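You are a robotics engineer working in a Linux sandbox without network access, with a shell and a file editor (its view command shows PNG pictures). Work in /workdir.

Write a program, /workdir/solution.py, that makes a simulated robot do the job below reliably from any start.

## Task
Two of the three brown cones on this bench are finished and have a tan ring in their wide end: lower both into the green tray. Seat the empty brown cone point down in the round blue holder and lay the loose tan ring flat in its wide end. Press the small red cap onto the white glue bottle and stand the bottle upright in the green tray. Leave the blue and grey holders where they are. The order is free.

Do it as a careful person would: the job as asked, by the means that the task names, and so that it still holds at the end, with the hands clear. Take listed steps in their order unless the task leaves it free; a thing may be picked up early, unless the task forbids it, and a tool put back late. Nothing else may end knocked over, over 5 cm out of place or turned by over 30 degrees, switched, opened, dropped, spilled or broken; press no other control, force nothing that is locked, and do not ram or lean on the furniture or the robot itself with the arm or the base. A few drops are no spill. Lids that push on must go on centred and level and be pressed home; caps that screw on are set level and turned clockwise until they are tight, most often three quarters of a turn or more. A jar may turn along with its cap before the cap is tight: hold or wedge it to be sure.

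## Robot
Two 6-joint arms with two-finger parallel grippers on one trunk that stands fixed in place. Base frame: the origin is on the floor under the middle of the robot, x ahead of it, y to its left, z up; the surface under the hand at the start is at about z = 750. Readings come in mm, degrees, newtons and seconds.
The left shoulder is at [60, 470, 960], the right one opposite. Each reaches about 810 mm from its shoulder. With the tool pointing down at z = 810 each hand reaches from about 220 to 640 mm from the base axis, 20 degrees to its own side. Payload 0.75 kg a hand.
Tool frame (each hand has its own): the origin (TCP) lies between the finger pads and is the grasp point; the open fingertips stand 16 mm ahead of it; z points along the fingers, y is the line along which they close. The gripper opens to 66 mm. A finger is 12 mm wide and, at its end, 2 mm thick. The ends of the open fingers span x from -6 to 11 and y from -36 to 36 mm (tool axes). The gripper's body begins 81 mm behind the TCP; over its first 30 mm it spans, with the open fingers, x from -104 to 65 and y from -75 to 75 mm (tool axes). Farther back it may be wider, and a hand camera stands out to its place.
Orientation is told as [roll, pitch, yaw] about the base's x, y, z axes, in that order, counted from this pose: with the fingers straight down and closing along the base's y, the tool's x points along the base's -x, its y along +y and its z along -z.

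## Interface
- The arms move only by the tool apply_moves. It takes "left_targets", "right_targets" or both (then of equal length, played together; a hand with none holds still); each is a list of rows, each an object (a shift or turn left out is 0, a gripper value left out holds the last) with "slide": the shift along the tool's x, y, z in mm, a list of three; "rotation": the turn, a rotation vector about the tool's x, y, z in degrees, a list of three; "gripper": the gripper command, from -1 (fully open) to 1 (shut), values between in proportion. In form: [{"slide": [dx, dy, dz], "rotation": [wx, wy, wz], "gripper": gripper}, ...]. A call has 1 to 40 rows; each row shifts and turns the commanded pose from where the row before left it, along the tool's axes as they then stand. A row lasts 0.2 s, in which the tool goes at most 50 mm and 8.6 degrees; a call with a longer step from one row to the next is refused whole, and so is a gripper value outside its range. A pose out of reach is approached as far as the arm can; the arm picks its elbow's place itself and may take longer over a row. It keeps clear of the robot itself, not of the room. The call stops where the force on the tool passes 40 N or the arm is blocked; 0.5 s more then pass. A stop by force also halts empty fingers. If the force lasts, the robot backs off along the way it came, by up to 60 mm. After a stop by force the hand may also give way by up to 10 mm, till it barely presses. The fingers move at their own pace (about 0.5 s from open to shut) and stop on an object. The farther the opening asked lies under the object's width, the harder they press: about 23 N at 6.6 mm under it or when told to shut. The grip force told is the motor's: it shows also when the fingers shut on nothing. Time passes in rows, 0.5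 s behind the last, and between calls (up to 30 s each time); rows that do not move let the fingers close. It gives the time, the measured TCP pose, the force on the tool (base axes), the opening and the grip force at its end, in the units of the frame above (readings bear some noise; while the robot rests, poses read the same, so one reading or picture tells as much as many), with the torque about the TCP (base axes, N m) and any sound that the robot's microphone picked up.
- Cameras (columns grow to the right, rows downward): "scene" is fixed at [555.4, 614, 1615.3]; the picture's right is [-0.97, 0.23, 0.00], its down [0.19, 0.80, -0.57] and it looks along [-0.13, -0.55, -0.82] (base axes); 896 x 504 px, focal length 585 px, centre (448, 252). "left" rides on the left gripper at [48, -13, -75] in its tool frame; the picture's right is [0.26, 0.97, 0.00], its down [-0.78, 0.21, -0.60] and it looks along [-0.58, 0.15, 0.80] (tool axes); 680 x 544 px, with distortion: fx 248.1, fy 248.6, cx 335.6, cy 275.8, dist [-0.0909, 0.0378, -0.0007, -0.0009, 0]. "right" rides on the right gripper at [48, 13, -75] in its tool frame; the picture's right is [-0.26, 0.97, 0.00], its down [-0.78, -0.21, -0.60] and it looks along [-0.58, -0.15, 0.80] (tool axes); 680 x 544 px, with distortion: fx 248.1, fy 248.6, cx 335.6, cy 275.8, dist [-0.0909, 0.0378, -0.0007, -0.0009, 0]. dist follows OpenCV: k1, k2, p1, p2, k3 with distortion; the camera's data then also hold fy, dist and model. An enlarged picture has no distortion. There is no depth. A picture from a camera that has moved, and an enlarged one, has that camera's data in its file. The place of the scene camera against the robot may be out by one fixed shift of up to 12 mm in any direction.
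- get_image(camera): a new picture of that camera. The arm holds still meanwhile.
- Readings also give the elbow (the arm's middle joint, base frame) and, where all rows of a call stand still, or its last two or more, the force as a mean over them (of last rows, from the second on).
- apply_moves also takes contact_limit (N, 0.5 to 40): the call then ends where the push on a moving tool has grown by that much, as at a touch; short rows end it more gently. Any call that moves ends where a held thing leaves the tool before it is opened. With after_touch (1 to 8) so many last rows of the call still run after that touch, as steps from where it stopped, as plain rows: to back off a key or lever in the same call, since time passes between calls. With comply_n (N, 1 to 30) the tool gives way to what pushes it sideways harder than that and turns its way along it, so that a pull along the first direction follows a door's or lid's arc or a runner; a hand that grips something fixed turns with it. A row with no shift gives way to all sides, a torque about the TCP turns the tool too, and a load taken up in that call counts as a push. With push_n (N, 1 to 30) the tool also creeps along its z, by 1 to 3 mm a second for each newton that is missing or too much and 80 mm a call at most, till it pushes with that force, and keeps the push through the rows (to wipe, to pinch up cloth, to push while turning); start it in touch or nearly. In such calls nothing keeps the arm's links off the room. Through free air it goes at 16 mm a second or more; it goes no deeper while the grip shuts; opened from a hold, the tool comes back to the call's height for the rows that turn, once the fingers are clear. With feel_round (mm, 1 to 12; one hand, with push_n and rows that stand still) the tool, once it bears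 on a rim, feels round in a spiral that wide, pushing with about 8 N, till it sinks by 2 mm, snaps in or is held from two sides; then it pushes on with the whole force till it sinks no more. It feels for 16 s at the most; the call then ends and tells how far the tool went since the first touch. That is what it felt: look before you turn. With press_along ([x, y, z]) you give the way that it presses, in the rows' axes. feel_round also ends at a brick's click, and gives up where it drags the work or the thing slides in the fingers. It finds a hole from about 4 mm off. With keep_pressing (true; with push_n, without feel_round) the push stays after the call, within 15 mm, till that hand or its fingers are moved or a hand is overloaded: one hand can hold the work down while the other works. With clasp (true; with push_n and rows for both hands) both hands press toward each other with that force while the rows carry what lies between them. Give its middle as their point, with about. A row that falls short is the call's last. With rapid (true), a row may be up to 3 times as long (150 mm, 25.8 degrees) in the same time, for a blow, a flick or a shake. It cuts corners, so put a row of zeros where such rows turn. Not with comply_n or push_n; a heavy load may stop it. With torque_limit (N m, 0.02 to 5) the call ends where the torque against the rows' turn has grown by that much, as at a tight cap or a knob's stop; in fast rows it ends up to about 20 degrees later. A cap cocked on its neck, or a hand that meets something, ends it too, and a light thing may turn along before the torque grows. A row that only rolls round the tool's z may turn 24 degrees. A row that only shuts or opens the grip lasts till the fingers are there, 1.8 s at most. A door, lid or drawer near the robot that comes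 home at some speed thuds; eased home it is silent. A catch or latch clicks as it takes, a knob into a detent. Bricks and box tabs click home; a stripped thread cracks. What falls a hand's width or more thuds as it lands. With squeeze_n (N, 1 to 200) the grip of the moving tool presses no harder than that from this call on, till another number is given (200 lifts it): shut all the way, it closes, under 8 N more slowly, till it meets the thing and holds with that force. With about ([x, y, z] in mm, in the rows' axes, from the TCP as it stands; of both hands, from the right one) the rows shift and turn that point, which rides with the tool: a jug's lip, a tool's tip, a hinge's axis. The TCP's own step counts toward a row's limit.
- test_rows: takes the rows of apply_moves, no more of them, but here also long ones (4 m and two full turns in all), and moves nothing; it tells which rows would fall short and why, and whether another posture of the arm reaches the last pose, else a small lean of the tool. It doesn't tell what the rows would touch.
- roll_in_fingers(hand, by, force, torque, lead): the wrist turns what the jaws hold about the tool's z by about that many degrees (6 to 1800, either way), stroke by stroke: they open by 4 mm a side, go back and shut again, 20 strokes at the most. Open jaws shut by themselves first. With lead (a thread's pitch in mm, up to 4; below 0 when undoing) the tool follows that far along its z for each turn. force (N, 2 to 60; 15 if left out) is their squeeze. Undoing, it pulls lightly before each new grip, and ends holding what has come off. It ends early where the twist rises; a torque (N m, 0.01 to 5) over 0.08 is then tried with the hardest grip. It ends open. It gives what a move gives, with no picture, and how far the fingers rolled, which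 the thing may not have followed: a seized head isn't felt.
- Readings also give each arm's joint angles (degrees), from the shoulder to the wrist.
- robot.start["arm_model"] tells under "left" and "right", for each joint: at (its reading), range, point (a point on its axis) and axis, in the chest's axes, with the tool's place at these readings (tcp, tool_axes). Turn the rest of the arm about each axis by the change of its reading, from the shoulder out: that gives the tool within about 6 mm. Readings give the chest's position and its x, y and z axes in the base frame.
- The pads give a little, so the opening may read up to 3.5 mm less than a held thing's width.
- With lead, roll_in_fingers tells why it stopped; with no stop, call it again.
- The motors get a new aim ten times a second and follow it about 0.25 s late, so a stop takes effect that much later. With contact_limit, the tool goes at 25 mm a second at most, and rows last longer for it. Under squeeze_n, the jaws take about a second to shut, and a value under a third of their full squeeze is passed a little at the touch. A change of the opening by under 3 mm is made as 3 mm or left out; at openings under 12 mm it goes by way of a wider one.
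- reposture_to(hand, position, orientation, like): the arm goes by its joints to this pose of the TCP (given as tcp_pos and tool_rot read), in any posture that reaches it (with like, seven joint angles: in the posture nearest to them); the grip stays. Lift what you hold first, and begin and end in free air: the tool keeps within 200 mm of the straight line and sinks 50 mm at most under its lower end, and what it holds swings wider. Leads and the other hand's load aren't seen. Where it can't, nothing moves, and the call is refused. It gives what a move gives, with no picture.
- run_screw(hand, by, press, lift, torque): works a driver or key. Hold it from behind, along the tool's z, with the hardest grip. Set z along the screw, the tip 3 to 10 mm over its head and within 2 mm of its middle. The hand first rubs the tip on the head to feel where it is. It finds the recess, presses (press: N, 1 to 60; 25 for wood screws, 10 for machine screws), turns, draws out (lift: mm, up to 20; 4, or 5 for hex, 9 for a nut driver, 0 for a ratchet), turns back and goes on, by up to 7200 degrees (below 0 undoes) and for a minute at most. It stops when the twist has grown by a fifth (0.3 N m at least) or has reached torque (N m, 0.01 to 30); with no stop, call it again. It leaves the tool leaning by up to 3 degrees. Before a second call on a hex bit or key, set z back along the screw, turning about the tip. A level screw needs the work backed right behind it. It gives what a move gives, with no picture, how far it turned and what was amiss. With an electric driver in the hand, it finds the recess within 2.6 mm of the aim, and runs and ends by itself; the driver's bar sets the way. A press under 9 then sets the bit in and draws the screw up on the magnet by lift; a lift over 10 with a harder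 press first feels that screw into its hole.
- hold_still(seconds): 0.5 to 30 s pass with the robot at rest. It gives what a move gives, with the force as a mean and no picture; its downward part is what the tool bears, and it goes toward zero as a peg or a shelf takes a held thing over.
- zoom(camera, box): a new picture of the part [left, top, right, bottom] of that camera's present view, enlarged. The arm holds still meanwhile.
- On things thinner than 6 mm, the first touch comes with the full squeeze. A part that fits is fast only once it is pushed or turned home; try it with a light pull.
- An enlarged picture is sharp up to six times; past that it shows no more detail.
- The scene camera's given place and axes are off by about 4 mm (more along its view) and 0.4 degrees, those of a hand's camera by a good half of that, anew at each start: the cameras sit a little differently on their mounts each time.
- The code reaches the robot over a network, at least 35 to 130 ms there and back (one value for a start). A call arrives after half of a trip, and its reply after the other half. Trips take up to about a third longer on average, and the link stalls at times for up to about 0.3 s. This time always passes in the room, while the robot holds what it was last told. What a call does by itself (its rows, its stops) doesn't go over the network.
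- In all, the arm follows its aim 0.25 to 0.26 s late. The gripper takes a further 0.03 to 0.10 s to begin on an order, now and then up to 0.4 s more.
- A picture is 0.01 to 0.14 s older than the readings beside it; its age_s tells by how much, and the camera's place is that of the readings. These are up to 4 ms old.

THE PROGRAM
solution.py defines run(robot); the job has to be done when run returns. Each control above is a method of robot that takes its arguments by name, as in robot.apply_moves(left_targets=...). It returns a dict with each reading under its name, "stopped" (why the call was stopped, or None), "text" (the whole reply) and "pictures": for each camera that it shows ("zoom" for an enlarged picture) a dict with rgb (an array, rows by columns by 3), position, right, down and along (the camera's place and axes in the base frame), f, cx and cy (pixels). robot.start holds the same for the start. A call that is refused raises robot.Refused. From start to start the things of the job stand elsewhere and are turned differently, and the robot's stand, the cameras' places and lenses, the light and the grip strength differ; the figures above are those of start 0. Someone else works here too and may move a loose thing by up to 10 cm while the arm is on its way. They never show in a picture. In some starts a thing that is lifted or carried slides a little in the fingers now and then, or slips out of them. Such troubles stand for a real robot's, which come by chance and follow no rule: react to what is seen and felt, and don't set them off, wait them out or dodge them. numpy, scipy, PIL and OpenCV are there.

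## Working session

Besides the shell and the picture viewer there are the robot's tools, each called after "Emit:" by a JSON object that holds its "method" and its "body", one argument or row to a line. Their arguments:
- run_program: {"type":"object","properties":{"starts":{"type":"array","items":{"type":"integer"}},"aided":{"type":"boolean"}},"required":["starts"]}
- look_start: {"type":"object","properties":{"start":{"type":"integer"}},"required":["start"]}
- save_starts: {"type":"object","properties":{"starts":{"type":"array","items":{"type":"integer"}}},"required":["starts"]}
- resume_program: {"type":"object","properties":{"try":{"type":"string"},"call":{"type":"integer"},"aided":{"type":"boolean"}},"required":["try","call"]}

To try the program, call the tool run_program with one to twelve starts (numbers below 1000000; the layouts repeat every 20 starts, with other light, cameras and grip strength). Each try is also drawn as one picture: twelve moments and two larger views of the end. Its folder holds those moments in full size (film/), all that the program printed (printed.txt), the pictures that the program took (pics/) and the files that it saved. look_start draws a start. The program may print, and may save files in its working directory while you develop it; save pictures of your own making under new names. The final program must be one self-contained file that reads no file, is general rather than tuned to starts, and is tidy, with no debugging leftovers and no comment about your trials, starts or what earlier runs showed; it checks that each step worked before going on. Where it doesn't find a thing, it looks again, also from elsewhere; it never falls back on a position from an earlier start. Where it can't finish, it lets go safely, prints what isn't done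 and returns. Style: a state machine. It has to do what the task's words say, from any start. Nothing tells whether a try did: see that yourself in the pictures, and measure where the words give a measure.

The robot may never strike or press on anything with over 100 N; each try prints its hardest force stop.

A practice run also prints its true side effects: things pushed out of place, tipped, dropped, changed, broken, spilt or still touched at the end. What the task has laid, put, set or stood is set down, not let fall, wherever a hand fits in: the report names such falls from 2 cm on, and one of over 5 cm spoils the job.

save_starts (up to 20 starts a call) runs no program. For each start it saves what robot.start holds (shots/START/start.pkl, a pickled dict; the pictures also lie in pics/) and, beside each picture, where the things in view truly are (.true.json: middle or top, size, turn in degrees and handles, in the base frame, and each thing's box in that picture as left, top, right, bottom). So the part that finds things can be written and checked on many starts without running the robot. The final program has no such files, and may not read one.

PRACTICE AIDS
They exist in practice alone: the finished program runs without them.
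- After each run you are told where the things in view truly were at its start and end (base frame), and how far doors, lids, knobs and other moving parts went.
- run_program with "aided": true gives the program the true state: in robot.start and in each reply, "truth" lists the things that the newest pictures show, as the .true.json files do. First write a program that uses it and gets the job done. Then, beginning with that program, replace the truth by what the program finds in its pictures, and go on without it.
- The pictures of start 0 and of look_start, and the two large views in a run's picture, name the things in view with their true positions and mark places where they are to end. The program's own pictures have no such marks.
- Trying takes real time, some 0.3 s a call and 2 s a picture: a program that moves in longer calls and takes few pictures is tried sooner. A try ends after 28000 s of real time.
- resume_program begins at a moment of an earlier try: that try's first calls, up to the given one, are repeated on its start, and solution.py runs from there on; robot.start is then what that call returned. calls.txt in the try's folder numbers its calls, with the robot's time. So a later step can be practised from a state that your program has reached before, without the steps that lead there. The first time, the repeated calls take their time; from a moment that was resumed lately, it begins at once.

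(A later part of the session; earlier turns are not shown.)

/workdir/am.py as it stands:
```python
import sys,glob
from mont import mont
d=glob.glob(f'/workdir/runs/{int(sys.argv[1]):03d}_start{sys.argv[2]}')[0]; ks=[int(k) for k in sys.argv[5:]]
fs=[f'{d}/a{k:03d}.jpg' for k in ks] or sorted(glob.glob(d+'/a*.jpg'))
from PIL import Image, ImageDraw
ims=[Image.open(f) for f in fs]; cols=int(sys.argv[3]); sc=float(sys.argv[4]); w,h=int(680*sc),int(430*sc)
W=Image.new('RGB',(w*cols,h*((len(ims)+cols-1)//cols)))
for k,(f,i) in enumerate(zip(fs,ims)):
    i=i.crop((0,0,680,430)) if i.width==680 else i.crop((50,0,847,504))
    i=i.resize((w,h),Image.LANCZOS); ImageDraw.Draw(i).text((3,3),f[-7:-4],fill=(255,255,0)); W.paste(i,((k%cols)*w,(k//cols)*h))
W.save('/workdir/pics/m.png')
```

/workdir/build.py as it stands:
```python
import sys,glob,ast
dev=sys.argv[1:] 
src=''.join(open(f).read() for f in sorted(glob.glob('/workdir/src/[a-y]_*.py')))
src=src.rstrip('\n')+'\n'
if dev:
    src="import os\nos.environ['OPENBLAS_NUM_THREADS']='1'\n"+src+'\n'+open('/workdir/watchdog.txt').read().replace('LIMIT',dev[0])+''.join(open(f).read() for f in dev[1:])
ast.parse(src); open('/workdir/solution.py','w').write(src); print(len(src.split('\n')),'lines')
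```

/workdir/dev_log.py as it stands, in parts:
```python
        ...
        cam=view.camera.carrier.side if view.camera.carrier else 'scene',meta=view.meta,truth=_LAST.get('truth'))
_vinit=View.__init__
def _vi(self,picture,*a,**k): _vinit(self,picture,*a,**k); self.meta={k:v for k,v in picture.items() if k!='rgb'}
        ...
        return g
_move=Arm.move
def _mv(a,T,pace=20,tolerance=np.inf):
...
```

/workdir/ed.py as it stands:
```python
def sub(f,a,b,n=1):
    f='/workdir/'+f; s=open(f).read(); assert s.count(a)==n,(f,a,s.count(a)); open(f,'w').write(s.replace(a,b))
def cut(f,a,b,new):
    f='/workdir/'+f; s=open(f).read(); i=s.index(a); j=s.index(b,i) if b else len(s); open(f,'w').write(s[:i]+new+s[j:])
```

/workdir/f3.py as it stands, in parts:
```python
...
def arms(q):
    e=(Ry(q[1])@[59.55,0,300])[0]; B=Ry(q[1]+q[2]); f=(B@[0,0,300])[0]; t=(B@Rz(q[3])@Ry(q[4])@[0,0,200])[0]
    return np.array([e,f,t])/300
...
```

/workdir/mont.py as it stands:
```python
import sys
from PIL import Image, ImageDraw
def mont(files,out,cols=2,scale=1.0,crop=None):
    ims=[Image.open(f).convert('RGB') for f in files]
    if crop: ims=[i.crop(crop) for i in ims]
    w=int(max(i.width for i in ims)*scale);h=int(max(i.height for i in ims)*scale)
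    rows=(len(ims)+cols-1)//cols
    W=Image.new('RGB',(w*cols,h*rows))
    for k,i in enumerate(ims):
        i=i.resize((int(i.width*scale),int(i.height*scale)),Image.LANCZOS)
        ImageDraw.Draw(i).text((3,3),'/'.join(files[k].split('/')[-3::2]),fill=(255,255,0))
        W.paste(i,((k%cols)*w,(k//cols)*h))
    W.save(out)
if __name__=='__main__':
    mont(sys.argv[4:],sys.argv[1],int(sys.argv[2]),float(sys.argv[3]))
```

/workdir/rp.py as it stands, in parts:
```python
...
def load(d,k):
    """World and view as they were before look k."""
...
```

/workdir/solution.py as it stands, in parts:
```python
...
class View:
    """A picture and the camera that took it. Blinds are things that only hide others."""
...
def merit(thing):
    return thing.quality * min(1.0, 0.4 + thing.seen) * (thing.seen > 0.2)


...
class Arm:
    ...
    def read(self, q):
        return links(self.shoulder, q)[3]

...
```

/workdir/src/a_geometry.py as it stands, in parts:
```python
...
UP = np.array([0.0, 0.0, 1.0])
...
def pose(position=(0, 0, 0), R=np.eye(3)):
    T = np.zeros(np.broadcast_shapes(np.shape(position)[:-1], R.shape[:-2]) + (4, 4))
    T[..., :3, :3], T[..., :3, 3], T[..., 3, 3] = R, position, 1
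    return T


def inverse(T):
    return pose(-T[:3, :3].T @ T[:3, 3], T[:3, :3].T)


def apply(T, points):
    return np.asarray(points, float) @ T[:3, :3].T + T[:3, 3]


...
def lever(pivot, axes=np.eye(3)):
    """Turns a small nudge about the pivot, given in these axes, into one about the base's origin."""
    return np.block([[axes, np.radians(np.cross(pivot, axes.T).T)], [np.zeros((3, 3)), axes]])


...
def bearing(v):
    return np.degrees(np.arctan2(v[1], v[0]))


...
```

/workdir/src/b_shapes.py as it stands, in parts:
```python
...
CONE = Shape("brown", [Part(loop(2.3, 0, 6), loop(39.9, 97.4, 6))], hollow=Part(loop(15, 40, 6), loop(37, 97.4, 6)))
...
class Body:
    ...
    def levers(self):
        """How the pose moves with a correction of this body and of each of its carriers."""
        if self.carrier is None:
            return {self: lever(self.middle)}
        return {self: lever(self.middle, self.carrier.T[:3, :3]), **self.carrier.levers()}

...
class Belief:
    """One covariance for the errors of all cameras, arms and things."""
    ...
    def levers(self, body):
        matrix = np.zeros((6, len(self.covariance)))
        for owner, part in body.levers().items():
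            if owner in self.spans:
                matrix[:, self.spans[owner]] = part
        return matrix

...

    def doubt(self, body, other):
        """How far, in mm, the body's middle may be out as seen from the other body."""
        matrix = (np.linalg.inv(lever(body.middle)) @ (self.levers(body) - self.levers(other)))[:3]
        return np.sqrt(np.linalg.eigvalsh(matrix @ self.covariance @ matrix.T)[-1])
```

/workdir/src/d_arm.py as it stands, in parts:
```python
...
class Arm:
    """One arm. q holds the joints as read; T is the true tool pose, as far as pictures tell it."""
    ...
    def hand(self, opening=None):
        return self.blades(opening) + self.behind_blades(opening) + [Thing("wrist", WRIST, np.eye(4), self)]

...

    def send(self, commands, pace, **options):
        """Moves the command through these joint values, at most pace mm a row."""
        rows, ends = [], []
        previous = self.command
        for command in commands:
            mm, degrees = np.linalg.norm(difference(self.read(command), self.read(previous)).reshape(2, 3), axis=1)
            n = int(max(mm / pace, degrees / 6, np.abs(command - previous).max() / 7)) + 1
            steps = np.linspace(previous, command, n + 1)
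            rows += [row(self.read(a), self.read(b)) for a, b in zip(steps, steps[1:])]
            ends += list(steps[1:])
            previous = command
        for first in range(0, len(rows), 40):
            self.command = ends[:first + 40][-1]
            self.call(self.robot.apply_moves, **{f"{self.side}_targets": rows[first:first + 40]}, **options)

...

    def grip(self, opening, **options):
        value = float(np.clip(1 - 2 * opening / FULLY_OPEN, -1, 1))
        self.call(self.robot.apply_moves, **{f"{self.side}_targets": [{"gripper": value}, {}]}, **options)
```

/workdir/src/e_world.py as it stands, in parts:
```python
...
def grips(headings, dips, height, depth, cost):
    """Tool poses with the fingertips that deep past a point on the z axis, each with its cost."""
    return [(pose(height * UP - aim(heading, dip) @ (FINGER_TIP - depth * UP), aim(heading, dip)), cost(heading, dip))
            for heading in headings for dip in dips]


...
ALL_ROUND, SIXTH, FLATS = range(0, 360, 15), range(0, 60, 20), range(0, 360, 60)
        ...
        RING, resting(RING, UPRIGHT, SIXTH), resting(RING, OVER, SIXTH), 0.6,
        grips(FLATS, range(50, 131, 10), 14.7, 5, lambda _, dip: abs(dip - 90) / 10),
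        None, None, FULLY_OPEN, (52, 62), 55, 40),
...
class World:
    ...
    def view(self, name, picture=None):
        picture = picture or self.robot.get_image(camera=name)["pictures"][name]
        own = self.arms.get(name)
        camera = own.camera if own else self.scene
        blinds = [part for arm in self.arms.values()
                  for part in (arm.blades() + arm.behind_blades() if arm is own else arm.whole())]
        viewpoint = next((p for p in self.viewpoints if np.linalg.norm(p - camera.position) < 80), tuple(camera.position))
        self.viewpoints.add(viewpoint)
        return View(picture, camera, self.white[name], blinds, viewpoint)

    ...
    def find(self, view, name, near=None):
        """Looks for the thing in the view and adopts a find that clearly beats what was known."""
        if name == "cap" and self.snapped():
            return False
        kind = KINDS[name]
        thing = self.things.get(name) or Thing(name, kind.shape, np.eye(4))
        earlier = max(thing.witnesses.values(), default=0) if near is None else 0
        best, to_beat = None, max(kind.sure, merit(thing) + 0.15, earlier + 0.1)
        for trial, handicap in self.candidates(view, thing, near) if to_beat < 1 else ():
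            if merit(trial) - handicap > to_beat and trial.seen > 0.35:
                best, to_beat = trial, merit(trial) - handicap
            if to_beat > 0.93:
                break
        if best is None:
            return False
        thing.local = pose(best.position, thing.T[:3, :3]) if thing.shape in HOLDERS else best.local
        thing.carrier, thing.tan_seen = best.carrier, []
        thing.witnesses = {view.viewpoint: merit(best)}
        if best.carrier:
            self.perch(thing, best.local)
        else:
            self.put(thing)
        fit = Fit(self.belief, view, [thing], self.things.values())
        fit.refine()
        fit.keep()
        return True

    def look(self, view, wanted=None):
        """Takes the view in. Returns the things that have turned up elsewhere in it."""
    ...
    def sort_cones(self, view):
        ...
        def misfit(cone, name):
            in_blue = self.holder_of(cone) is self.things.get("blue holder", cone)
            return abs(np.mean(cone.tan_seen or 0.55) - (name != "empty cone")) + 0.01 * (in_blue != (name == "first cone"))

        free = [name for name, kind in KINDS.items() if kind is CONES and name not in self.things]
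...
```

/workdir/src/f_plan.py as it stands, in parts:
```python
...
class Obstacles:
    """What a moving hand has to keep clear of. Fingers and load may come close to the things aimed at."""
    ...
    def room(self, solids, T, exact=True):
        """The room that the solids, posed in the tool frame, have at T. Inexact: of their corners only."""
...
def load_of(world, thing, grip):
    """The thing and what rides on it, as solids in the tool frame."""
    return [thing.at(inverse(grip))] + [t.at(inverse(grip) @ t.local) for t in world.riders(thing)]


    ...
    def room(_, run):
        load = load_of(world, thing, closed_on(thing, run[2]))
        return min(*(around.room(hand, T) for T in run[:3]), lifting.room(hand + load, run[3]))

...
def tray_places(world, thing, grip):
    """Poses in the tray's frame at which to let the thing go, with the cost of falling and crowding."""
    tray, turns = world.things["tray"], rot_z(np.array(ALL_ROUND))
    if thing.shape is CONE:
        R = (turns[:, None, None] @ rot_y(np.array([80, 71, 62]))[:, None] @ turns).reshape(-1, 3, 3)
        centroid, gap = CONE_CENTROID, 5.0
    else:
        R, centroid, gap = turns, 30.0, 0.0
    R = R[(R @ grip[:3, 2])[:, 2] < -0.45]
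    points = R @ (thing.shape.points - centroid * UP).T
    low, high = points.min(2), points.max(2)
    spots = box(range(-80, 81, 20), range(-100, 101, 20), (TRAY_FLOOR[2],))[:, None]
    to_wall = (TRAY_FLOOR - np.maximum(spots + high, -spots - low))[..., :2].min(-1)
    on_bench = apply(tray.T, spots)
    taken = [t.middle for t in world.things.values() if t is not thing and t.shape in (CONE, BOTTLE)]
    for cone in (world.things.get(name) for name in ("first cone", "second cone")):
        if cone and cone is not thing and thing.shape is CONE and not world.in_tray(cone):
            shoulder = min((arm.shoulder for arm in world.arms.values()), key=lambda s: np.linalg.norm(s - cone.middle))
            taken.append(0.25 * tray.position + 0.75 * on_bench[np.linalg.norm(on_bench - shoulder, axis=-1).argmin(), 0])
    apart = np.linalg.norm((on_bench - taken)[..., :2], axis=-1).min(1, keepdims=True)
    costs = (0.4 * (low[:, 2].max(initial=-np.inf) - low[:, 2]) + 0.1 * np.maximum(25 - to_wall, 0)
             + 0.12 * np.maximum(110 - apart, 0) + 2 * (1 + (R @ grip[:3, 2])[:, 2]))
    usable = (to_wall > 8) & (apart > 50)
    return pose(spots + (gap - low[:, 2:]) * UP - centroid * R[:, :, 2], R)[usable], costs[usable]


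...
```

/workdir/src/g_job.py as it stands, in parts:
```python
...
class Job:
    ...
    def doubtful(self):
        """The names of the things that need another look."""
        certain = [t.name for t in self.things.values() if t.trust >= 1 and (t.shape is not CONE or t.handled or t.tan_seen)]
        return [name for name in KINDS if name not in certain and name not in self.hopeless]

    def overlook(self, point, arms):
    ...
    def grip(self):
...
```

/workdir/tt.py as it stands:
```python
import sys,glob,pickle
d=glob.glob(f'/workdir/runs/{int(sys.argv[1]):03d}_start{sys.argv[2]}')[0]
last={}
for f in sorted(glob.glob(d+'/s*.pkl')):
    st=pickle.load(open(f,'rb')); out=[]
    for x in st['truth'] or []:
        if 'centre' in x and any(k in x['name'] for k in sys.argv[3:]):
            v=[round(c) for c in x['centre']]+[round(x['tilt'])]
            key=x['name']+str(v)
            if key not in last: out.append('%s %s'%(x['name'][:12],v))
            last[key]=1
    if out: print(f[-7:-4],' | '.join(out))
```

```bash
cd /workdir && python tt.py 20 33 tray finished | head -12; cat > t27.py <<'E'
from rp import *
d=sys.argv[1]; k=int(sys.argv[2]); w,v,st=load(d,k); w.look(v)
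arm=[a for a in w.arms.values() if a.held][0]; t=arm.held; tray=w.things['tray']
print('tool',arm.T[:3,3],arm.T[:3,2],'cone',t.middle,t.T[:3,2],'tray',tray.middle,bearing(tray.T[:3,0]))
goal=np.array(eval(sys.argv[3]))
for dz in (65,50,35,25,15,0):
    T=pose(goal+(dz-65)*UP,arm.T[:3,:3]); P=apply(inverse(tray.T)@T@t.local,t.shape.points)
    ob=Obstacles(w,arm,[],t)
    print(dz,'cone in tray',P.min(0),P.max(0),'room',[ (s.name,round(float(ob.room([s],T)))) for s in arm.hand()+load_of(w,t,inverse(t.local))])
E
python t27.py runs/020_start33 17 "[591.1,-214,861.6]"; python am.py 20 33 2 0.8 17 19
```

```text
001 finished con [405, -9, 804, 0] | green packin [667, -147, 775, 0] | finished con [450, -349, 804, 0]
009 finished con [405, -10, 860, 0]
010 finished con [638, -113, 841, 71]
011 finished con [639, -115, 791, 72]
012 finished con [641, -114, 772, 71]
016 finished con [451, -351, 864, 0]
017 finished con [603, -224, 847, 72]
018 finished con [643, -112, 772, 71] | finished con [593, -194, 772, 71]
055 finished con [643, -111, 772, 71] | finished con [590, -198, 772, 71]
056 green packin [665, -148, 775, 0] | finished con [589, -191, 837, 72]
057 finished con [599, -194, 851, 75]
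058 finished con [604, -197, 793, 71]
tool [ 590.68 -215.41  864.  ] [ 0.29  0.06 -0.96] cone [ 603.94 -223.04  847.11] [-0.72  0.62  0.32] tray [ 667.37 -145.34  774.78] 94.0972176336063
65 cone in tray [-105.88   34.05   73.73] [ -9.32 127.1  146.71] room [('finger', 30), ('finger', 30), ('knuckle', 30), ('knuckle', 30), ('palm', 30), ('wrist', 30), ('second cone', 30)]
50 cone in tray [-105.89   34.07   58.73] [ -9.33 127.12 131.71] room [('finger', 30), ('finger', 30), ('knuckle', 30), ('knuckle', 30), ('palm', 30), ('wrist', 30), ('second cone', 17)]
35 cone in tray [-105.9    34.09   43.73] [ -9.34 127.14 116.71] room [('finger', 27), ('finger', 30), ('knuckle', 30), ('knuckle', 30), ('palm', 30), ('wrist', 30), ('second cone', 11)]
25 cone in tray [-105.91   34.11   33.73] [ -9.35 127.16 106.71] room [('finger', 24), ('finger', 30), ('knuckle', 30), ('knuckle', 30), ('palm', 30), ('wrist', 30), ('second cone', 12)]
15 cone in tray [-105.92   34.13   23.73] [ -9.36 127.17  96.71] room [('finger', 22), ('finger', 30), ('knuckle', 30), ('knuckle', 30), ('palm', 30), ('wrist', 30), ('second cone', 11)]
0 cone in tray [-105.93   34.15    8.73] [ -9.37 127.2   81.71] room [('finger', 17), ('finger', 30), ('knuckle', 21), ('knuckle', 30), ('palm', 30), ('wrist', 30), ('second cone', 12)]
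```

View /workdir/pics/m.png

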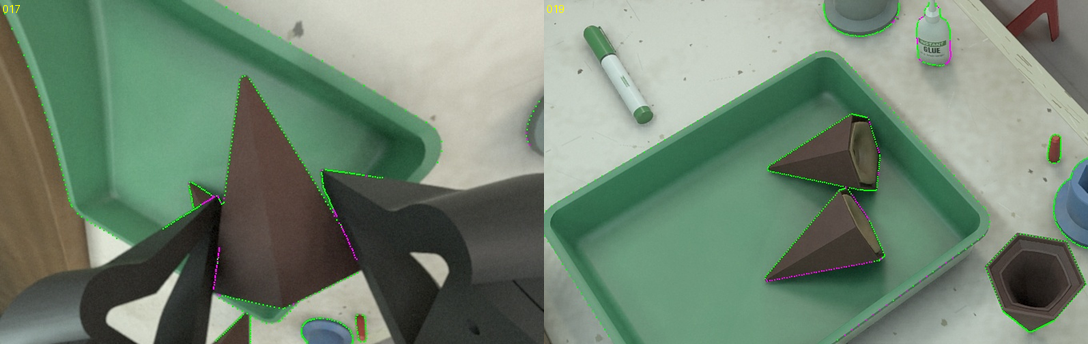

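```bash
cd /workdir && cat > e2.py <<'E'
from ed import *
sub('src/e_world.py','grips(FLATS, range(50, 131, 10), 14.7, 5, lambda','grips(FLATS, range(50, 131, 10), 14.7, 8, lambda')
sub('src/e_world.py','''        earlier = max(thing.witnesses.values(), default=0) if near is None else 0
        best, to_beat = None, max(kind.sure, merit(thing) + 0.15, earlier + 0.1)
''','''        earlier = max(thing.witnesses.values(), default=0) if near is None else merit(thing) + 0.15
        best, to_beat = None, max(kind.sure, merit(thing) + 0.15, earlier + 0.1)
''')
E
python e2.py; python build.py; awk 'length>120{print FILENAME":"FNR": "length}' src/*.py; python -m pyflakes solution.py 2>&1 | head; python -m pycodestyle --max-line-length=120 solution.py 2>&1 | head -20; cat > unused.py <<'E'
import ast,re,collections
s=open('solution.py').read(); t=ast.parse(s); names=set()
for n in ast.walk(t):
    if isinstance(n,(ast.FunctionDef,ast.ClassDef)): names.add(n.name)
    if isinstance(n,ast.Attribute) and isinstance(n.ctx,ast.Store): names.add(n.attr)
    if isinstance(n,ast.Name) and isinstance(n.ctx,ast.Store): names.add(n.id)
    if isinstance(n,ast.arg): names.add(n.arg)
loads=collections.Counter()
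for n in ast.walk(t):
    if isinstance(n,ast.Attribute) and isinstance(n.ctx,ast.Load): loads[n.attr]+=1
    if isinstance(n,ast.Name) and isinstance(n.ctx,ast.Load): loads[n.id]+=1
print(sorted(n for n in names if not loads[n]))
for f in ast.walk(t):
    if isinstance(f,ast.FunctionDef):
        st={n.id for n in ast.walk(f) if isinstance(n,ast.Name) and isinstance(n.ctx,ast.Store)}|{a.arg for a in f.args.args}
        ld={n.id for n in ast.walk(f) if isinstance(n,ast.Name) and isinstance(n.ctx,ast.Load)}
        if st-ld-{'_','self'}: print(f.name,st-ld)
E
python unused.py; grep -n -B3 "^# ------------" solution.py | head -60
```

```text
1894 lines
src/e_world.py:93: 122
src/e_world.py:268: 124
src/f_plan.py:123: 122
src/g_job.py:75: 125
python3.13: No module named pyflakes
python3.13: No module named pycodestyle
['_', 'doubt']
10-from scipy.spatial import ConvexHull, cKDTree
11-from scipy.spatial.transform import Rotation
12-
13:# ---------------------------------------------------------------- geometry
--
108-    return rot_z(heading) @ rot_y(dip - 90) @ FINGERS_DOWN
109-
110-
111:# ---------------------------------------------------------------- shapes
--
354-        return np.sqrt(np.linalg.eigvalsh(matrix @ self.covariance @ matrix.T)[-1])
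355-
356-
357:# ---------------------------------------------------------------- vision
--
741-        trial = try_out(view, thing.at(T @ inverse(offset)), slack, others, riders)
742-        if (low < trial.middle[:2]).all() and (trial.middle[:2] < high).all() and grounded(view, trial, others):
743-            yield trial
744:# ---------------------------------------------------------------- arms
--
996-        self.call(self.robot.apply_moves, **{f"{self.side}_targets": [{"gripper": value}, {}]}, **options)
997-
998-
999:# ---------------------------------------------------------------- what is on the bench
--
1270-        for cone, name in zip(cones, names):
1271-            cone.name, self.things[name] = name, cone
1272-
1273:# ---------------------------------------------------------------- planning
--
1537-    return arm, q
1538-
1539-
1540:# ---------------------------------------------------------------- the job
```

```bash
cd /workdir && cat > e3.py <<'E'
from ed import *
sub('build.py',"src=''.join(open(f).read() for f in sorted(glob.glob('/workdir/src/[a-y]_*.py')))","src='\\n\\n\\n'.join(open(f).read().strip('\\n') for f in sorted(glob.glob('/workdir/src/[a-y]_*.py')))")
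s=open('src/a_geometry.py').read()
open('src/a_geometry.py','w').write('''"""Packs two finished cones and a capped glue bottle into a tray, and sets up the next cone with its ring.

Every thing on the bench is modelled as a few convex parts. Each picture is used to fit their outlines
to its edges, which corrects the poses of the things together with the errors of the cameras and of
the soft arms. Grips and places are chosen by what the arms can reach with room to spare. The state
machine (class Job, at the end) moves one thing at a time:

    survey -> choose -> approach -> grip -> carry -> lower -> [thread -> press] -> release -> check

and then chooses again. Any trouble leads to recover, and from there to another look at the bench.
"""

'''+s)
cut('src/b_shapes.py','\n    def doubt(self, body, other):',None,'')
sub('dev_log.py','_vinit=View.__init__','''def _doubt(self,body,other):
    m=(np.linalg.inv(lever(body.middle))@(self.levers(body)-self.levers(other)))[:3]; return np.sqrt(np.linalg.eigvalsh(m@self.covariance@m.T)[-1])
Belief.doubt=_doubt
_vinit=View.__init__''')
sub('src/e_world.py','''        viewpoint = next((p for p in self.viewpoints if np.linalg.norm(p - camera.position) < 80), tuple(camera.position))
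''','''        eye = camera.position
        viewpoint = next((earlier for earlier in self.viewpoints if np.linalg.norm(earlier - eye) < 80), tuple(eye))
''')
sub('src/e_world.py','''            return abs(np.mean(cone.tan_seen or 0.55) - (name != "empty cone")) + 0.01 * (in_blue != (name == "first cone"))
''','''            tan = np.mean(cone.tan_seen or 0.55)
            return abs(tan - (name != "empty cone")) + 0.01 * (in_blue != (name == "first cone"))
''')
sub('src/f_plan.py','''            taken.append(0.25 * tray.position + 0.75 * on_bench[np.linalg.norm(on_bench - shoulder, axis=-1).argmin(), 0])
''','''            handiest = on_bench[np.linalg.norm(on_bench - shoulder, axis=-1).argmin(), 0]
            taken.append(0.25 * tray.position + 0.75 * handiest)
''')
sub('src/f_plan.py','''    """Poses in the tray's frame at which to let the thing go, with the cost of falling and crowding."""
''','''    """Poses in the tray's frame at which to let the thing go, with the cost of falling and crowding.

    A cone that is still to come is left the part of the tray that its arm reaches best.
    """
''')
sub('src/g_job.py','''        certain = [t.name for t in self.things.values() if t.trust >= 1 and (t.shape is not CONE or t.handled or t.tan_seen)]
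''','''        certain = [t.name for t in self.things.values()
                   if t.trust >= 1 and (t.shape is not CONE or t.handled or t.tan_seen)]
''')
sub('src/d_arm.py','def send(self, commands, pace, **options):','def send(self, commands, pace):')
sub('src/d_arm.py','rows[first:first + 40]}, **options)','rows[first:first + 40]})')
sub('src/d_arm.py','def grip(self, opening, **options):','def grip(self, opening):')
sub('src/d_arm.py','{}]}, **options)','{}]})')
E
python e3.py; python build.py; awk 'length>120{print FILENAME":"FNR": "length}' solution.py; python unused.py; grep -n "\.reply" solution.py; timeout 400 python d2.py 19 0 | tail -1; python build.py 2400 dev_log.py
```

```text
1911 lines
['_']
872:        self.reply = reply
  right 0.8|tr 0.7 0.92 2.7|bl 0.4 1.00 2.3|gr 0.6 0.81 1.5|fi 0.0 0.00 1.8|se 1.0 0.85 2.6|em 0.8 0.90 1.8|ri 0.0 0.00 0.8|bo 1.0 0.46 1.7
2023 lines
```

```bash
cd /workdir && cat > e4.py <<'E'
from ed import *
sub('src/d_arm.py','        self.reply = reply\n','')
sub('dev_log.py','_move=Arm.move','''_note=Arm.note
def _nt(a,reply): _note(a,reply); a.reply=reply
Arm.note=_nt
_move=Arm.move''')
E
python e4.py; python build.py; cp solution.py clean_v1.py
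```

```text
1910 lines
```

Emit:
{"method": "run_program", "body": {
  "starts": [44,45,46,47,48,49,50,51,52,53,54,55]
}}

```text
start 44: the program ran to its end; ended at 370 s after 193 calls; force stops 0; side effects: none; picture: runs/021_start44/film.png
truly, at the start (base frame, mm): finished cone middle [405.0, -87.0, 804.0], turned -90.0 degrees; green packing tray middle [649.0, -215.0, 775.0], turned 178.0 degrees; finished cone middle [450.0, -427.0, 804.0], turned -90.0 degrees; brown cone middle [568.0, 49.0, 799.0], turned -82.0 degrees; blue cone holder top [405.0, -87.0, 755.0], turned -90.0 degrees; tan ring middle [421.0, 118.0, 758.0], turned -143.0 degrees; glue bottle middle [400.0, -315.0, 804.0], turned -90.0 degrees; green packing tray top [649.0, -215.0, 754.0], turned 178.0 degrees; cone holder middle [405.0, -87.0, 776.0], turned -90.0 degrees; glue bottle cap middle [400.0, -180.0, 767.0], turned -90.0 degrees; cone holder middle [450.0, -427.0, 776.0], turned -90.0 degrees
truly, at the end (base frame, mm): finished cone middle [685.0, -156.0, 772.0], turned 73.0 degrees; green packing tray middle [649.0, -215.0, 775.0], turned 178.0 degrees; finished cone middle [662.0, -260.0, 772.0], turned -166.0 degrees; brown cone middle [406.0, -89.0, 804.0], turned -149.0 degrees; blue cone holder top [406.0, -89.0, 755.0], turned -89.0 degrees; tan ring middle [406.0, -89.0, 845.0], turned 151.0 degrees; glue bottle middle [572.0, -171.0, 808.0], turned 117.0 degrees; green packing tray top [649.0, -215.0, 754.0], turned 178.0 degrees; cone holder middle [406.0, -89.0, 776.0], turned -89.0 degrees; cone holder middle [450.0, -427.0, 776.0], turned -90.0 degrees; glue bottle cap middle [572.0, -171.0, 849.0], turned 107.0 degrees
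lower: the first cone has moved
The job is done.

start 45: the program ran to its end; ended at 344 s after 183 calls; force stops 0; side effects: none; picture: runs/021_start45/film.png
truly, at the start (base frame, mm): finished cone middle [405.0, 17.0, 804.0], turned -90.0 degrees; green packing tray middle [629.0, -96.0, 775.0], turned 91.0 degrees; finished cone middle [450.0, -323.0, 804.0], turned -90.0 degrees; brown cone middle [634.0, 114.0, 799.0], turned -46.0 degrees; blue cone holder top [405.0, 17.0, 755.0], turned -90.0 degrees; tan ring middle [444.0, 261.0, 758.0], turned 122.0 degrees; glue bottle middle [422.0, -131.0, 804.0], turned 122.0 degrees; green packing tray top [629.0, -96.0, 754.0], turned 91.0 degrees; cone holder middle [405.0, 17.0, 776.0], turned -90.0 degrees; glue bottle cap middle [400.0, -180.0, 767.0], turned -90.0 degrees; cone holder middle [450.0, -323.0, 776.0], turned -90.0 degrees
truly, at the end (base frame, mm): finished cone middle [603.0, -59.0, 772.0], turned 46.0 degrees; green packing tray middle [629.0, -96.0, 775.0], turned 91.0 degrees; finished cone middle [611.0, -141.0, 772.0], turned -179.0 degrees; brown cone middle [406.0, 18.0, 804.0], turned -90.0 degrees; blue cone holder top [406.0, 18.0, 755.0], turned -90.0 degrees; tan ring middle [406.0, 17.0, 845.0], turned -90.0 degrees; glue bottle middle [526.0, -118.0, 808.0], turned 92.0 degrees; green packing tray top [629.0, -96.0, 754.0], turned 91.0 degrees; cone holder middle [449.0, -323.0, 776.0], turned -90.0 degrees; glue bottle cap middle [526.0, -118.0, 849.0], turned -167.0 degrees; cone holder middle [406.0, 18.0, 776.0], turned -90.0 degrees
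The job is done.

start 46: the program ran to its end; ended at 638 s after 304 calls; force stops 0; side effects: none; picture: runs/021_start46/film.png
truly, at the start (base frame, mm): finished cone middle [405.0, 82.0, 804.0], turned -90.0 degrees; green packing tray middle [620.0, -53.0, 775.0], turned 93.0 degrees; finished cone middle [450.0, -258.0, 804.0], turned -90.0 degrees; brown cone middle [623.0, 177.0, 799.0], turned -112.0 degrees; blue cone holder top [405.0, 82.0, 755.0], turned -90.0 degrees; tan ring middle [422.0, 302.0, 758.0], turned 133.0 degrees; glue bottle middle [384.0, -118.0, 804.0], turned -94.0 degrees; green packing tray top [620.0, -53.0, 754.0], turned 93.0 degrees; cone holder middle [405.0, 82.0, 776.0], turned -90.0 degrees; glue bottle cap middle [400.0, -180.0, 767.0], turned -90.0 degrees; cone holder middle [450.0, -258.0, 776.0], turned -90.0 degrees
truly, at the end (base frame, mm): finished cone middle [517.0, 442.0, 768.0], turned -120.0 degrees; green packing tray middle [620.0, -55.0, 775.0], turned 93.0 degrees; finished cone middle [597.0, -81.0, 772.0], turned -163.0 degrees; brown cone middle [405.0, 81.0, 804.0], turned 90.0 degrees; blue cone holder top [405.0, 81.0, 755.0], turned -90.0 degrees; tan ring middle [405.0, 81.0, 845.0], turned -30.0 degrees; glue bottle middle [516.0, -1.0, 808.0], turned -124.0 degrees; green packing tray top [620.0, -55.0, 754.0], turned 93.0 degrees; cone holder middle [405.0, 81.0, 776.0], turned -90.0 degrees; cone holder middle [450.0, -258.0, 776.0], turned -91.0 degrees; glue bottle cap middle [516.0, -1.0, 849.0], turned -128.0 degrees
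carry: stopped: stopped in row 7 (right hand): the held thing left the tool; the commanded pose is now the measured one
Not done: a finished cone is not in the tray

start 47: the program ran to its end; ended at 339 s after 187 calls; force stops 0; side effects: none; picture: runs/021_start47/film.png
truly, at the start (base frame, mm): finished cone middle [405.0, 23.0, 804.0], turned -90.0 degrees; green packing tray middle [620.0, -127.0, 775.0], turned -90.0 degrees; finished cone middle [450.0, -317.0, 804.0], turned -90.0 degrees; brown cone middle [598.0, 111.0, 799.0], turned 98.0 degrees; blue cone holder top [405.0, 23.0, 755.0], turned -90.0 degrees; tan ring middle [481.0, 235.0, 758.0], turned -14.0 degrees; glue bottle middle [424.0, -154.0, 804.0], turned -108.0 degrees; green packing tray top [620.0, -127.0, 754.0], turned -90.0 degrees; cone holder middle [405.0, 23.0, 776.0], turned -90.0 degrees; glue bottle cap middle [400.0, -80.0, 767.0], turned -90.0 degrees; cone holder middle [450.0, -317.0, 776.0], turned -90.0 degrees
truly, at the end (base frame, mm): finished cone middle [598.0, -91.0, 772.0], turned 45.0 degrees; green packing tray middle [620.0, -127.0, 775.0], turned -90.0 degrees; finished cone middle [598.0, -168.0, 772.0], turned -180.0 degrees; brown cone middle [407.0, 24.0, 804.0], turned 30.0 degrees; blue cone holder top [407.0, 24.0, 755.0], turned -91.0 degrees; tan ring middle [407.0, 23.0, 845.0], turned -30.0 degrees; glue bottle middle [519.0, -188.0, 808.0], turned -109.0 degrees; green packing tray top [620.0, -127.0, 754.0], turned -90.0 degrees; glue bottle cap middle [519.0, -188.0, 849.0], turned -23.0 degrees; cone holder middle [450.0, -317.0, 776.0], turned -90.0 degrees; cone holder middle [407.0, 24.0, 776.0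], turned -91.0 degrees
The job is done.

start 48: the program ran to its end; ended at 322 s after 182 calls; force stops 0; side effects: none; picture: runs/021_start48/film.png
truly, at the start (base frame, mm): finished cone middle [405.0, 85.0, 804.0], turned -90.0 degrees; green packing tray middle [620.0, -65.0, 775.0], turned -90.0 degrees; finished cone middle [450.0, -255.0, 804.0], turned -90.0 degrees; brown cone middle [620.0, 152.0, 799.0], turned 131.0 degrees; blue cone holder top [405.0, 85.0, 755.0], turned -90.0 degrees; tan ring middle [496.0, 321.0, 758.0], turned 116.0 degrees; glue bottle middle [392.0, -78.0, 804.0], turned -3.0 degrees; green packing tray top [620.0, -65.0, 754.0], turned -90.0 degrees; cone holder middle [405.0, 85.0, 776.0], turned -90.0 degrees; glue bottle cap middle [400.0, 20.0, 767.0], turned -90.0 degrees; cone holder middle [450.0, -255.0, 776.0], turned -90.0 degrees
truly, at the end (base frame, mm): finished cone middle [614.0, -26.0, 772.0], turned 40.0 degrees; green packing tray middle [620.0, -65.0, 775.0], turned -90.0 degrees; finished cone middle [555.0, -110.0, 772.0], turned 66.0 degrees; brown cone middle [404.0, 83.0, 804.0], turned 91.0 degrees; blue cone holder top [404.0, 83.0, 755.0], turned -89.0 degrees; tan ring middle [404.0, 82.0, 846.0], turned 91.0 degrees; glue bottle middle [522.0, -24.0, 808.0], turned -59.0 degrees; green packing tray top [620.0, -65.0, 754.0], turned -90.0 degrees; cone holder middle [450.0, -255.0, 776.0], turned -90.0 degrees; cone holder middle [404.0, 83.0, 776.0], turned -89.0 degrees; glue bottle cap middle [522.0, -24.0, 849.0], turned -168.0 degrees
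truly, parts that move: drill chuck turns from 0 (shut) to 360 (open) degrees: 0 at the start, 0 to 0 on the way, 0 at the end
The job is done.

start 49: the program ran to its end; ended at 351 s after 187 calls; force stops 0; side effects: none; picture: runs/021_start49/film.png
truly, at the start (base frame, mm): finished cone middle [405.0, 58.0, 804.0], turned -90.0 degrees; green packing tray middle [620.0, -92.0, 775.0], turned -90.0 degrees; finished cone middle [450.0, -282.0, 804.0], turned -90.0 degrees; brown cone middle [634.0, 95.0, 799.0], turned 172.0 degrees; blue cone holder top [405.0, 58.0, 755.0], turned -90.0 degrees; tan ring middle [515.0, 237.0, 758.0], turned 153.0 degrees; glue bottle middle [377.0, -29.0, 804.0], turned 74.0 degrees; green packing tray top [620.0, -92.0, 754.0], turned -90.0 degrees; glue bottle cap middle [400.0, -130.0, 767.0], turned -90.0 degrees; cone holder middle [405.0, 58.0, 776.0], turned -90.0 degrees; cone holder middle [450.0, -282.0, 776.0], turned -90.0 degrees
truly, at the end (base frame, mm): finished cone middle [544.0, -93.0, 772.0], turned 117.0 degrees; green packing tray middle [620.0, -92.0, 775.0], turned -90.0 degrees; finished cone middle [596.0, -117.0, 772.0], turned -165.0 degrees; brown cone middle [405.0, 57.0, 804.0], turned 150.0 degrees; blue cone holder top [405.0, 57.0, 755.0], turned -90.0 degrees; tan ring middle [405.0, 56.0, 846.0], turned 150.0 degrees; glue bottle middle [519.0, -32.0, 808.0], turned 98.0 degrees; green packing tray top [620.0, -92.0, 754.0], turned -90.0 degrees; cone holder middle [450.0, -282.0, 776.0], turned -90.0 degrees; cone holder middle [405.0, 57.0, 776.0], turned -90.0 degrees; glue bottle cap middle [519.0, -32.0, 849.0], turned -53.0 degrees
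approach: the grey holder has moved
The job is done.

start 50: the program ran to its end; ended at 331 s after 174 calls; force stops 0; side effects: none; picture: runs/021_start50/film.png
truly, at the start (base frame, mm): finished cone middle [355.0, 164.0, 804.0], turned -90.0 degrees; green packing tray middle [570.0, 14.0, 775.0], turned -90.0 degrees; finished cone middle [400.0, -176.0, 804.0], turned -90.0 degrees; brown cone middle [598.0, 223.0, 799.0], turned 106.0 degrees; blue cone holder top [355.0, 164.0, 755.0], turned -90.0 degrees; tan ring middle [425.0, 358.0, 758.0], turned 122.0 degrees; glue bottle middle [346.0, -66.0, 804.0], turned -72.0 degrees; green packing tray top [570.0, 14.0, 754.0], turned -90.0 degrees; cone holder middle [355.0, 164.0, 776.0], turned -90.0 degrees; glue bottle cap middle [350.0, 70.0, 767.0], turned -90.0 degrees; cone holder middle [400.0, -176.0, 776.0], turned -90.0 degrees
truly, at the end (base frame, mm): finished cone middle [542.0, 39.0, 772.0], turned -1.0 degrees; green packing tray middle [570.0, 14.0, 775.0], turned -90.0 degrees; finished cone middle [501.0, -59.0, 772.0], turned -101.0 degrees; brown cone middle [354.0, 163.0, 804.0], turned 31.0 degrees; blue cone holder top [354.0, 163.0, 755.0], turned -89.0 degrees; tan ring middle [354.0, 163.0, 845.0], turned 91.0 degrees; glue bottle middle [592.0, -66.0, 808.0], turned -165.0 degrees; green packing tray top [570.0, 14.0, 754.0], turned -90.0 degrees; cone holder middle [354.0, 163.0, 776.0], turned -89.0 degrees; cone holder middle [399.0, -176.0, 776.0], turned -90.0 degrees
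The job is done.

start 51: the program ran to its end; ended at 311 s after 172 calls; force stops 0; side effects: none; picture: runs/021_start51/film.png
truly, at the start (base frame, mm): finished cone middle [355.0, 147.0, 804.0], turned -90.0 degrees; green packing tray middle [570.0, -3.0, 775.0], turned -90.0 degrees; finished cone middle [400.0, -193.0, 804.0], turned -90.0 degrees; brown cone middle [543.0, 250.0, 799.0], turned -45.0 degrees; blue cone holder top [355.0, 147.0, 755.0], turned -90.0 degrees; tan ring middle [460.0, 373.0, 758.0], turned -15.0 degrees; glue bottle middle [329.0, -59.0, 804.0], turned -147.0 degrees; green packing tray top [570.0, -3.0, 754.0], turned -90.0 degrees; cone holder middle [355.0, 147.0, 776.0], turned -90.0 degrees; glue bottle cap middle [350.0, 70.0, 767.0], turned -90.0 degrees; cone holder middle [400.0, -193.0, 776.0], turned -90.0 degrees
truly, at the end (base frame, mm): finished cone middle [544.0, 21.0, 772.0], turned 13.0 degrees; green packing tray middle [570.0, -3.0, 775.0], turned -90.0 degrees; finished cone middle [500.0, -75.0, 772.0], turned -103.0 degrees; brown cone middle [354.0, 147.0, 804.0], turned -90.0 degrees; blue cone holder top [354.0, 147.0, 755.0], turned -90.0 degrees; tan ring middle [354.0, 146.0, 845.0], turned -30.0 degrees; glue bottle middle [610.0, -85.0, 808.0], turned 158.0 degrees; green packing tray top [570.0, -3.0, 754.0], turned -90.0 degrees; cone holder middle [354.0, 147.0, 776.0], turned -90.0 degrees; cone holder middle [399.0, -193.0, 776.0], turned -90.0 degrees
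truly, parts that move: drill quill slides from 0 (shut) to 46 (open) mm: -0 at the start, -0 to -0 on the way, -0 at the end; drill chuck turns from 0 (shut) to 360 (open) degrees: 0 at the start, 0 to 0 on the way, 0 at the end
The job is done.

start 52: the program ran to its end; ended at 334 s after 173 calls; force stops 0; side effects: none; picture: runs/021_start52/film.png
truly, at the start (base frame, mm): finished cone middle [355.0, 168.0, 804.0], turned -90.0 degrees; green packing tray middle [570.0, 18.0, 775.0], turned -90.0 degrees; finished cone middle [400.0, -172.0, 804.0], turned -90.0 degrees; brown cone middle [635.0, 237.0, 799.0], turned 94.0 degrees; blue cone holder top [355.0, 168.0, 755.0], turned -90.0 degrees; tan ring middle [349.0, 270.0, 758.0], turned 103.0 degrees; glue bottle middle [341.0, -2.0, 804.0], turned -112.0 degrees; green packing tray top [570.0, 18.0, 754.0], turned -90.0 degrees; cone holder middle [355.0, 168.0, 776.0], turned -90.0 degrees; glue bottle cap middle [350.0, 70.0, 767.0], turned -90.0 degrees; cone holder middle [400.0, -172.0, 776.0], turned -90.0 degrees
truly, at the end (base frame, mm): finished cone middle [552.0, 40.0, 772.0], turned 150.0 degrees; green packing tray middle [570.0, 18.0, 775.0], turned -90.0 degrees; finished cone middle [502.0, -57.0, 772.0], turned -103.0 degrees; brown cone middle [355.0, 166.0, 804.0], turned 31.0 degrees; blue cone holder top [355.0, 166.0, 755.0], turned -89.0 degrees; tan ring middle [355.0, 165.0, 845.0], turned -29.0 degrees; glue bottle middle [470.0, 100.0, 808.0], turned 175.0 degrees; green packing tray top [570.0, 18.0, 754.0], turned -90.0 degrees; cone holder middle [355.0, 166.0, 776.0], turned -89.0 degrees; cone holder middle [399.0, -173.0,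 776.0], turned -90.0 degrees; glue bottle cap middle [470.0, 100.0, 849.0], turned 97.0 degrees
The job is done.

start 53: the program ran to its end; ended at 343 s after 183 calls; force stops 0; side effects: none; picture: runs/021_start53/film.png
truly, at the start (base frame, mm): finished cone middle [405.0, -9.0, 804.0], turned -90.0 degrees; green packing tray middle [667.0, -147.0, 775.0], turned -86.0 degrees; finished cone middle [450.0, -349.0, 804.0], turned -90.0 degrees; brown cone middle [525.0, 48.0, 799.0], turned 14.0 degrees; blue cone holder top [405.0, -9.0, 755.0], turned -90.0 degrees; tan ring middle [390.0, 196.0, 758.0], turned 135.0 degrees; glue bottle middle [425.0, -248.0, 804.0], turned 137.0 degrees; green packing tray top [667.0, -147.0, 754.0], turned -86.0 degrees; cone holder middle [405.0, -9.0, 776.0], turned -90.0 degrees; glue bottle cap middle [400.0, -80.0, 767.0], turned -90.0 degrees; cone holder middle [450.0, -349.0, 776.0], turned -90.0 degrees; marker pen middle [700.0, -409.0, 759.0], turned -90.0 degrees
truly, at the end (base frame, mm): finished cone middle [674.0, -147.0, 772.0], turned -121.0 degrees; green packing tray middle [667.0, -147.0, 775.0], turned -86.0 degrees; finished cone middle [603.0, -187.0, 772.0], turned 75.0 degrees; brown cone middle [404.0, -10.0, 804.0], turned -30.0 degrees; blue cone holder top [404.0, -10.0, 755.0], turned -90.0 degrees; tan ring middle [404.0, -10.0, 845.0], turned -30.0 degrees; glue bottle middle [560.0, -75.0, 808.0], turned 20.0 degrees; green packing tray top [667.0, -147.0, 754.0], turned -86.0 degrees; cone holder middle [450.0, -349.0, 776.0], turned -90.0 degrees; cone holder middle [404.0, -10.0, 776.0], turned -90.0 degrees
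The job is done.

start 54: the program ran to its end; ended at 322 s after 174 calls; force stops 0; side effects: none; picture: runs/021_start54/film.png
truly, at the start (base frame, mm): finished cone middle [355.0, 167.0, 804.0], turned -90.0 degrees; green packing tray middle [570.0, 17.0, 775.0], turned -90.0 degrees; finished cone middle [400.0, -173.0, 804.0], turned -90.0 degrees; brown cone middle [541.0, 254.0, 799.0], turned -177.0 degrees; blue cone holder top [355.0, 167.0, 755.0], turned -90.0 degrees; tan ring middle [327.0, 286.0, 758.0], turned -162.0 degrees; glue bottle middle [332.0, 17.0, 804.0], turned 33.0 degrees; green packing tray top [570.0, 17.0, 754.0], turned -90.0 degrees; cone holder middle [400.0, -173.0, 776.0], turned -90.0 degrees; cone holder middle [355.0, 167.0, 776.0], turned -90.0 degrees; glue bottle cap middle [350.0, 70.0, 767.0], turned -90.0 degrees
truly, at the end (base frame, mm): finished cone middle [549.0, 38.0, 772.0], turned 29.0 degrees; green packing tray middle [570.0, 17.0, 775.0], turned -90.0 degrees; finished cone middle [508.0, -25.0, 772.0], turned 66.0 degrees; brown cone middle [356.0, 167.0, 804.0], turned 150.0 degrees; blue cone holder top [356.0, 167.0, 755.0], turned -90.0 degrees; tan ring middle [356.0, 167.0, 845.0], turned 90.0 degrees; glue bottle middle [472.0, 97.0, 808.0], turned 28.0 degrees; green packing tray top [570.0, 17.0, 754.0], turned -90.0 degrees; cone holder middle [356.0, 167.0, 776.0], turned -90.0 degrees; cone holder middle [401.0, -173.0, 776.0], turned -90.0 degrees; glue bottle cap middle [472.0, 97.0, 849.0], turned -108.0 degrees
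The job is done.

start 55: the program ran to its end; ended at 370 s after 200 calls; force stops 0; side effects: none; picture: runs/021_start55/film.png
truly, at the start (base frame, mm): finished cone middle [405.0, 49.0, 804.0], turned -90.0 degrees; green packing tray middle [620.0, -101.0, 775.0], turned -90.0 degrees; finished cone middle [450.0, -291.0, 804.0], turned -90.0 degrees; brown cone middle [561.0, 96.0, 799.0], turned -24.0 degrees; blue cone holder top [405.0, 49.0, 755.0], turned -90.0 degrees; tan ring middle [523.0, 227.0, 758.0], turned -167.0 degrees; glue bottle middle [393.0, -68.0, 804.0], turned 17.0 degrees; green packing tray top [620.0, -101.0, 754.0], turned -90.0 degrees; cone holder middle [405.0, 49.0, 776.0], turned -90.0 degrees; glue bottle cap middle [400.0, -130.0, 767.0], turned -90.0 degrees; cone holder middle [450.0, -291.0, 776.0], turned -90.0 degrees
truly, at the end (base frame, mm): finished cone middle [597.0, -65.0, 772.0], turned 45.0 degrees; green packing tray middle [620.0, -101.0, 775.0], turned -90.0 degrees; finished cone middle [599.0, -145.0, 772.0], turned -179.0 degrees; brown cone middle [406.0, 47.0, 804.0], turned -91.0 degrees; blue cone holder top [406.0, 47.0, 755.0], turned -91.0 degrees; tan ring middle [406.0, 48.0, 845.0], turned -151.0 degrees; glue bottle middle [520.0, -121.0, 808.0], turned -54.0 degrees; green packing tray top [620.0, -101.0, 754.0], turned -90.0 degrees; cone holder middle [449.0, -291.0, 776.0], turned -90.0 degrees; cone holder middle [406.0, 47.0, 776.0], turned -91.0 degrees; glue bottle cap middle [520.0, -121.0, 849.0], turned -178.0 degrees
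carry: stopped: stopped in row 11 (left hand): the held thing left the tool; the commanded pose is now the measured one
The job is done.
```

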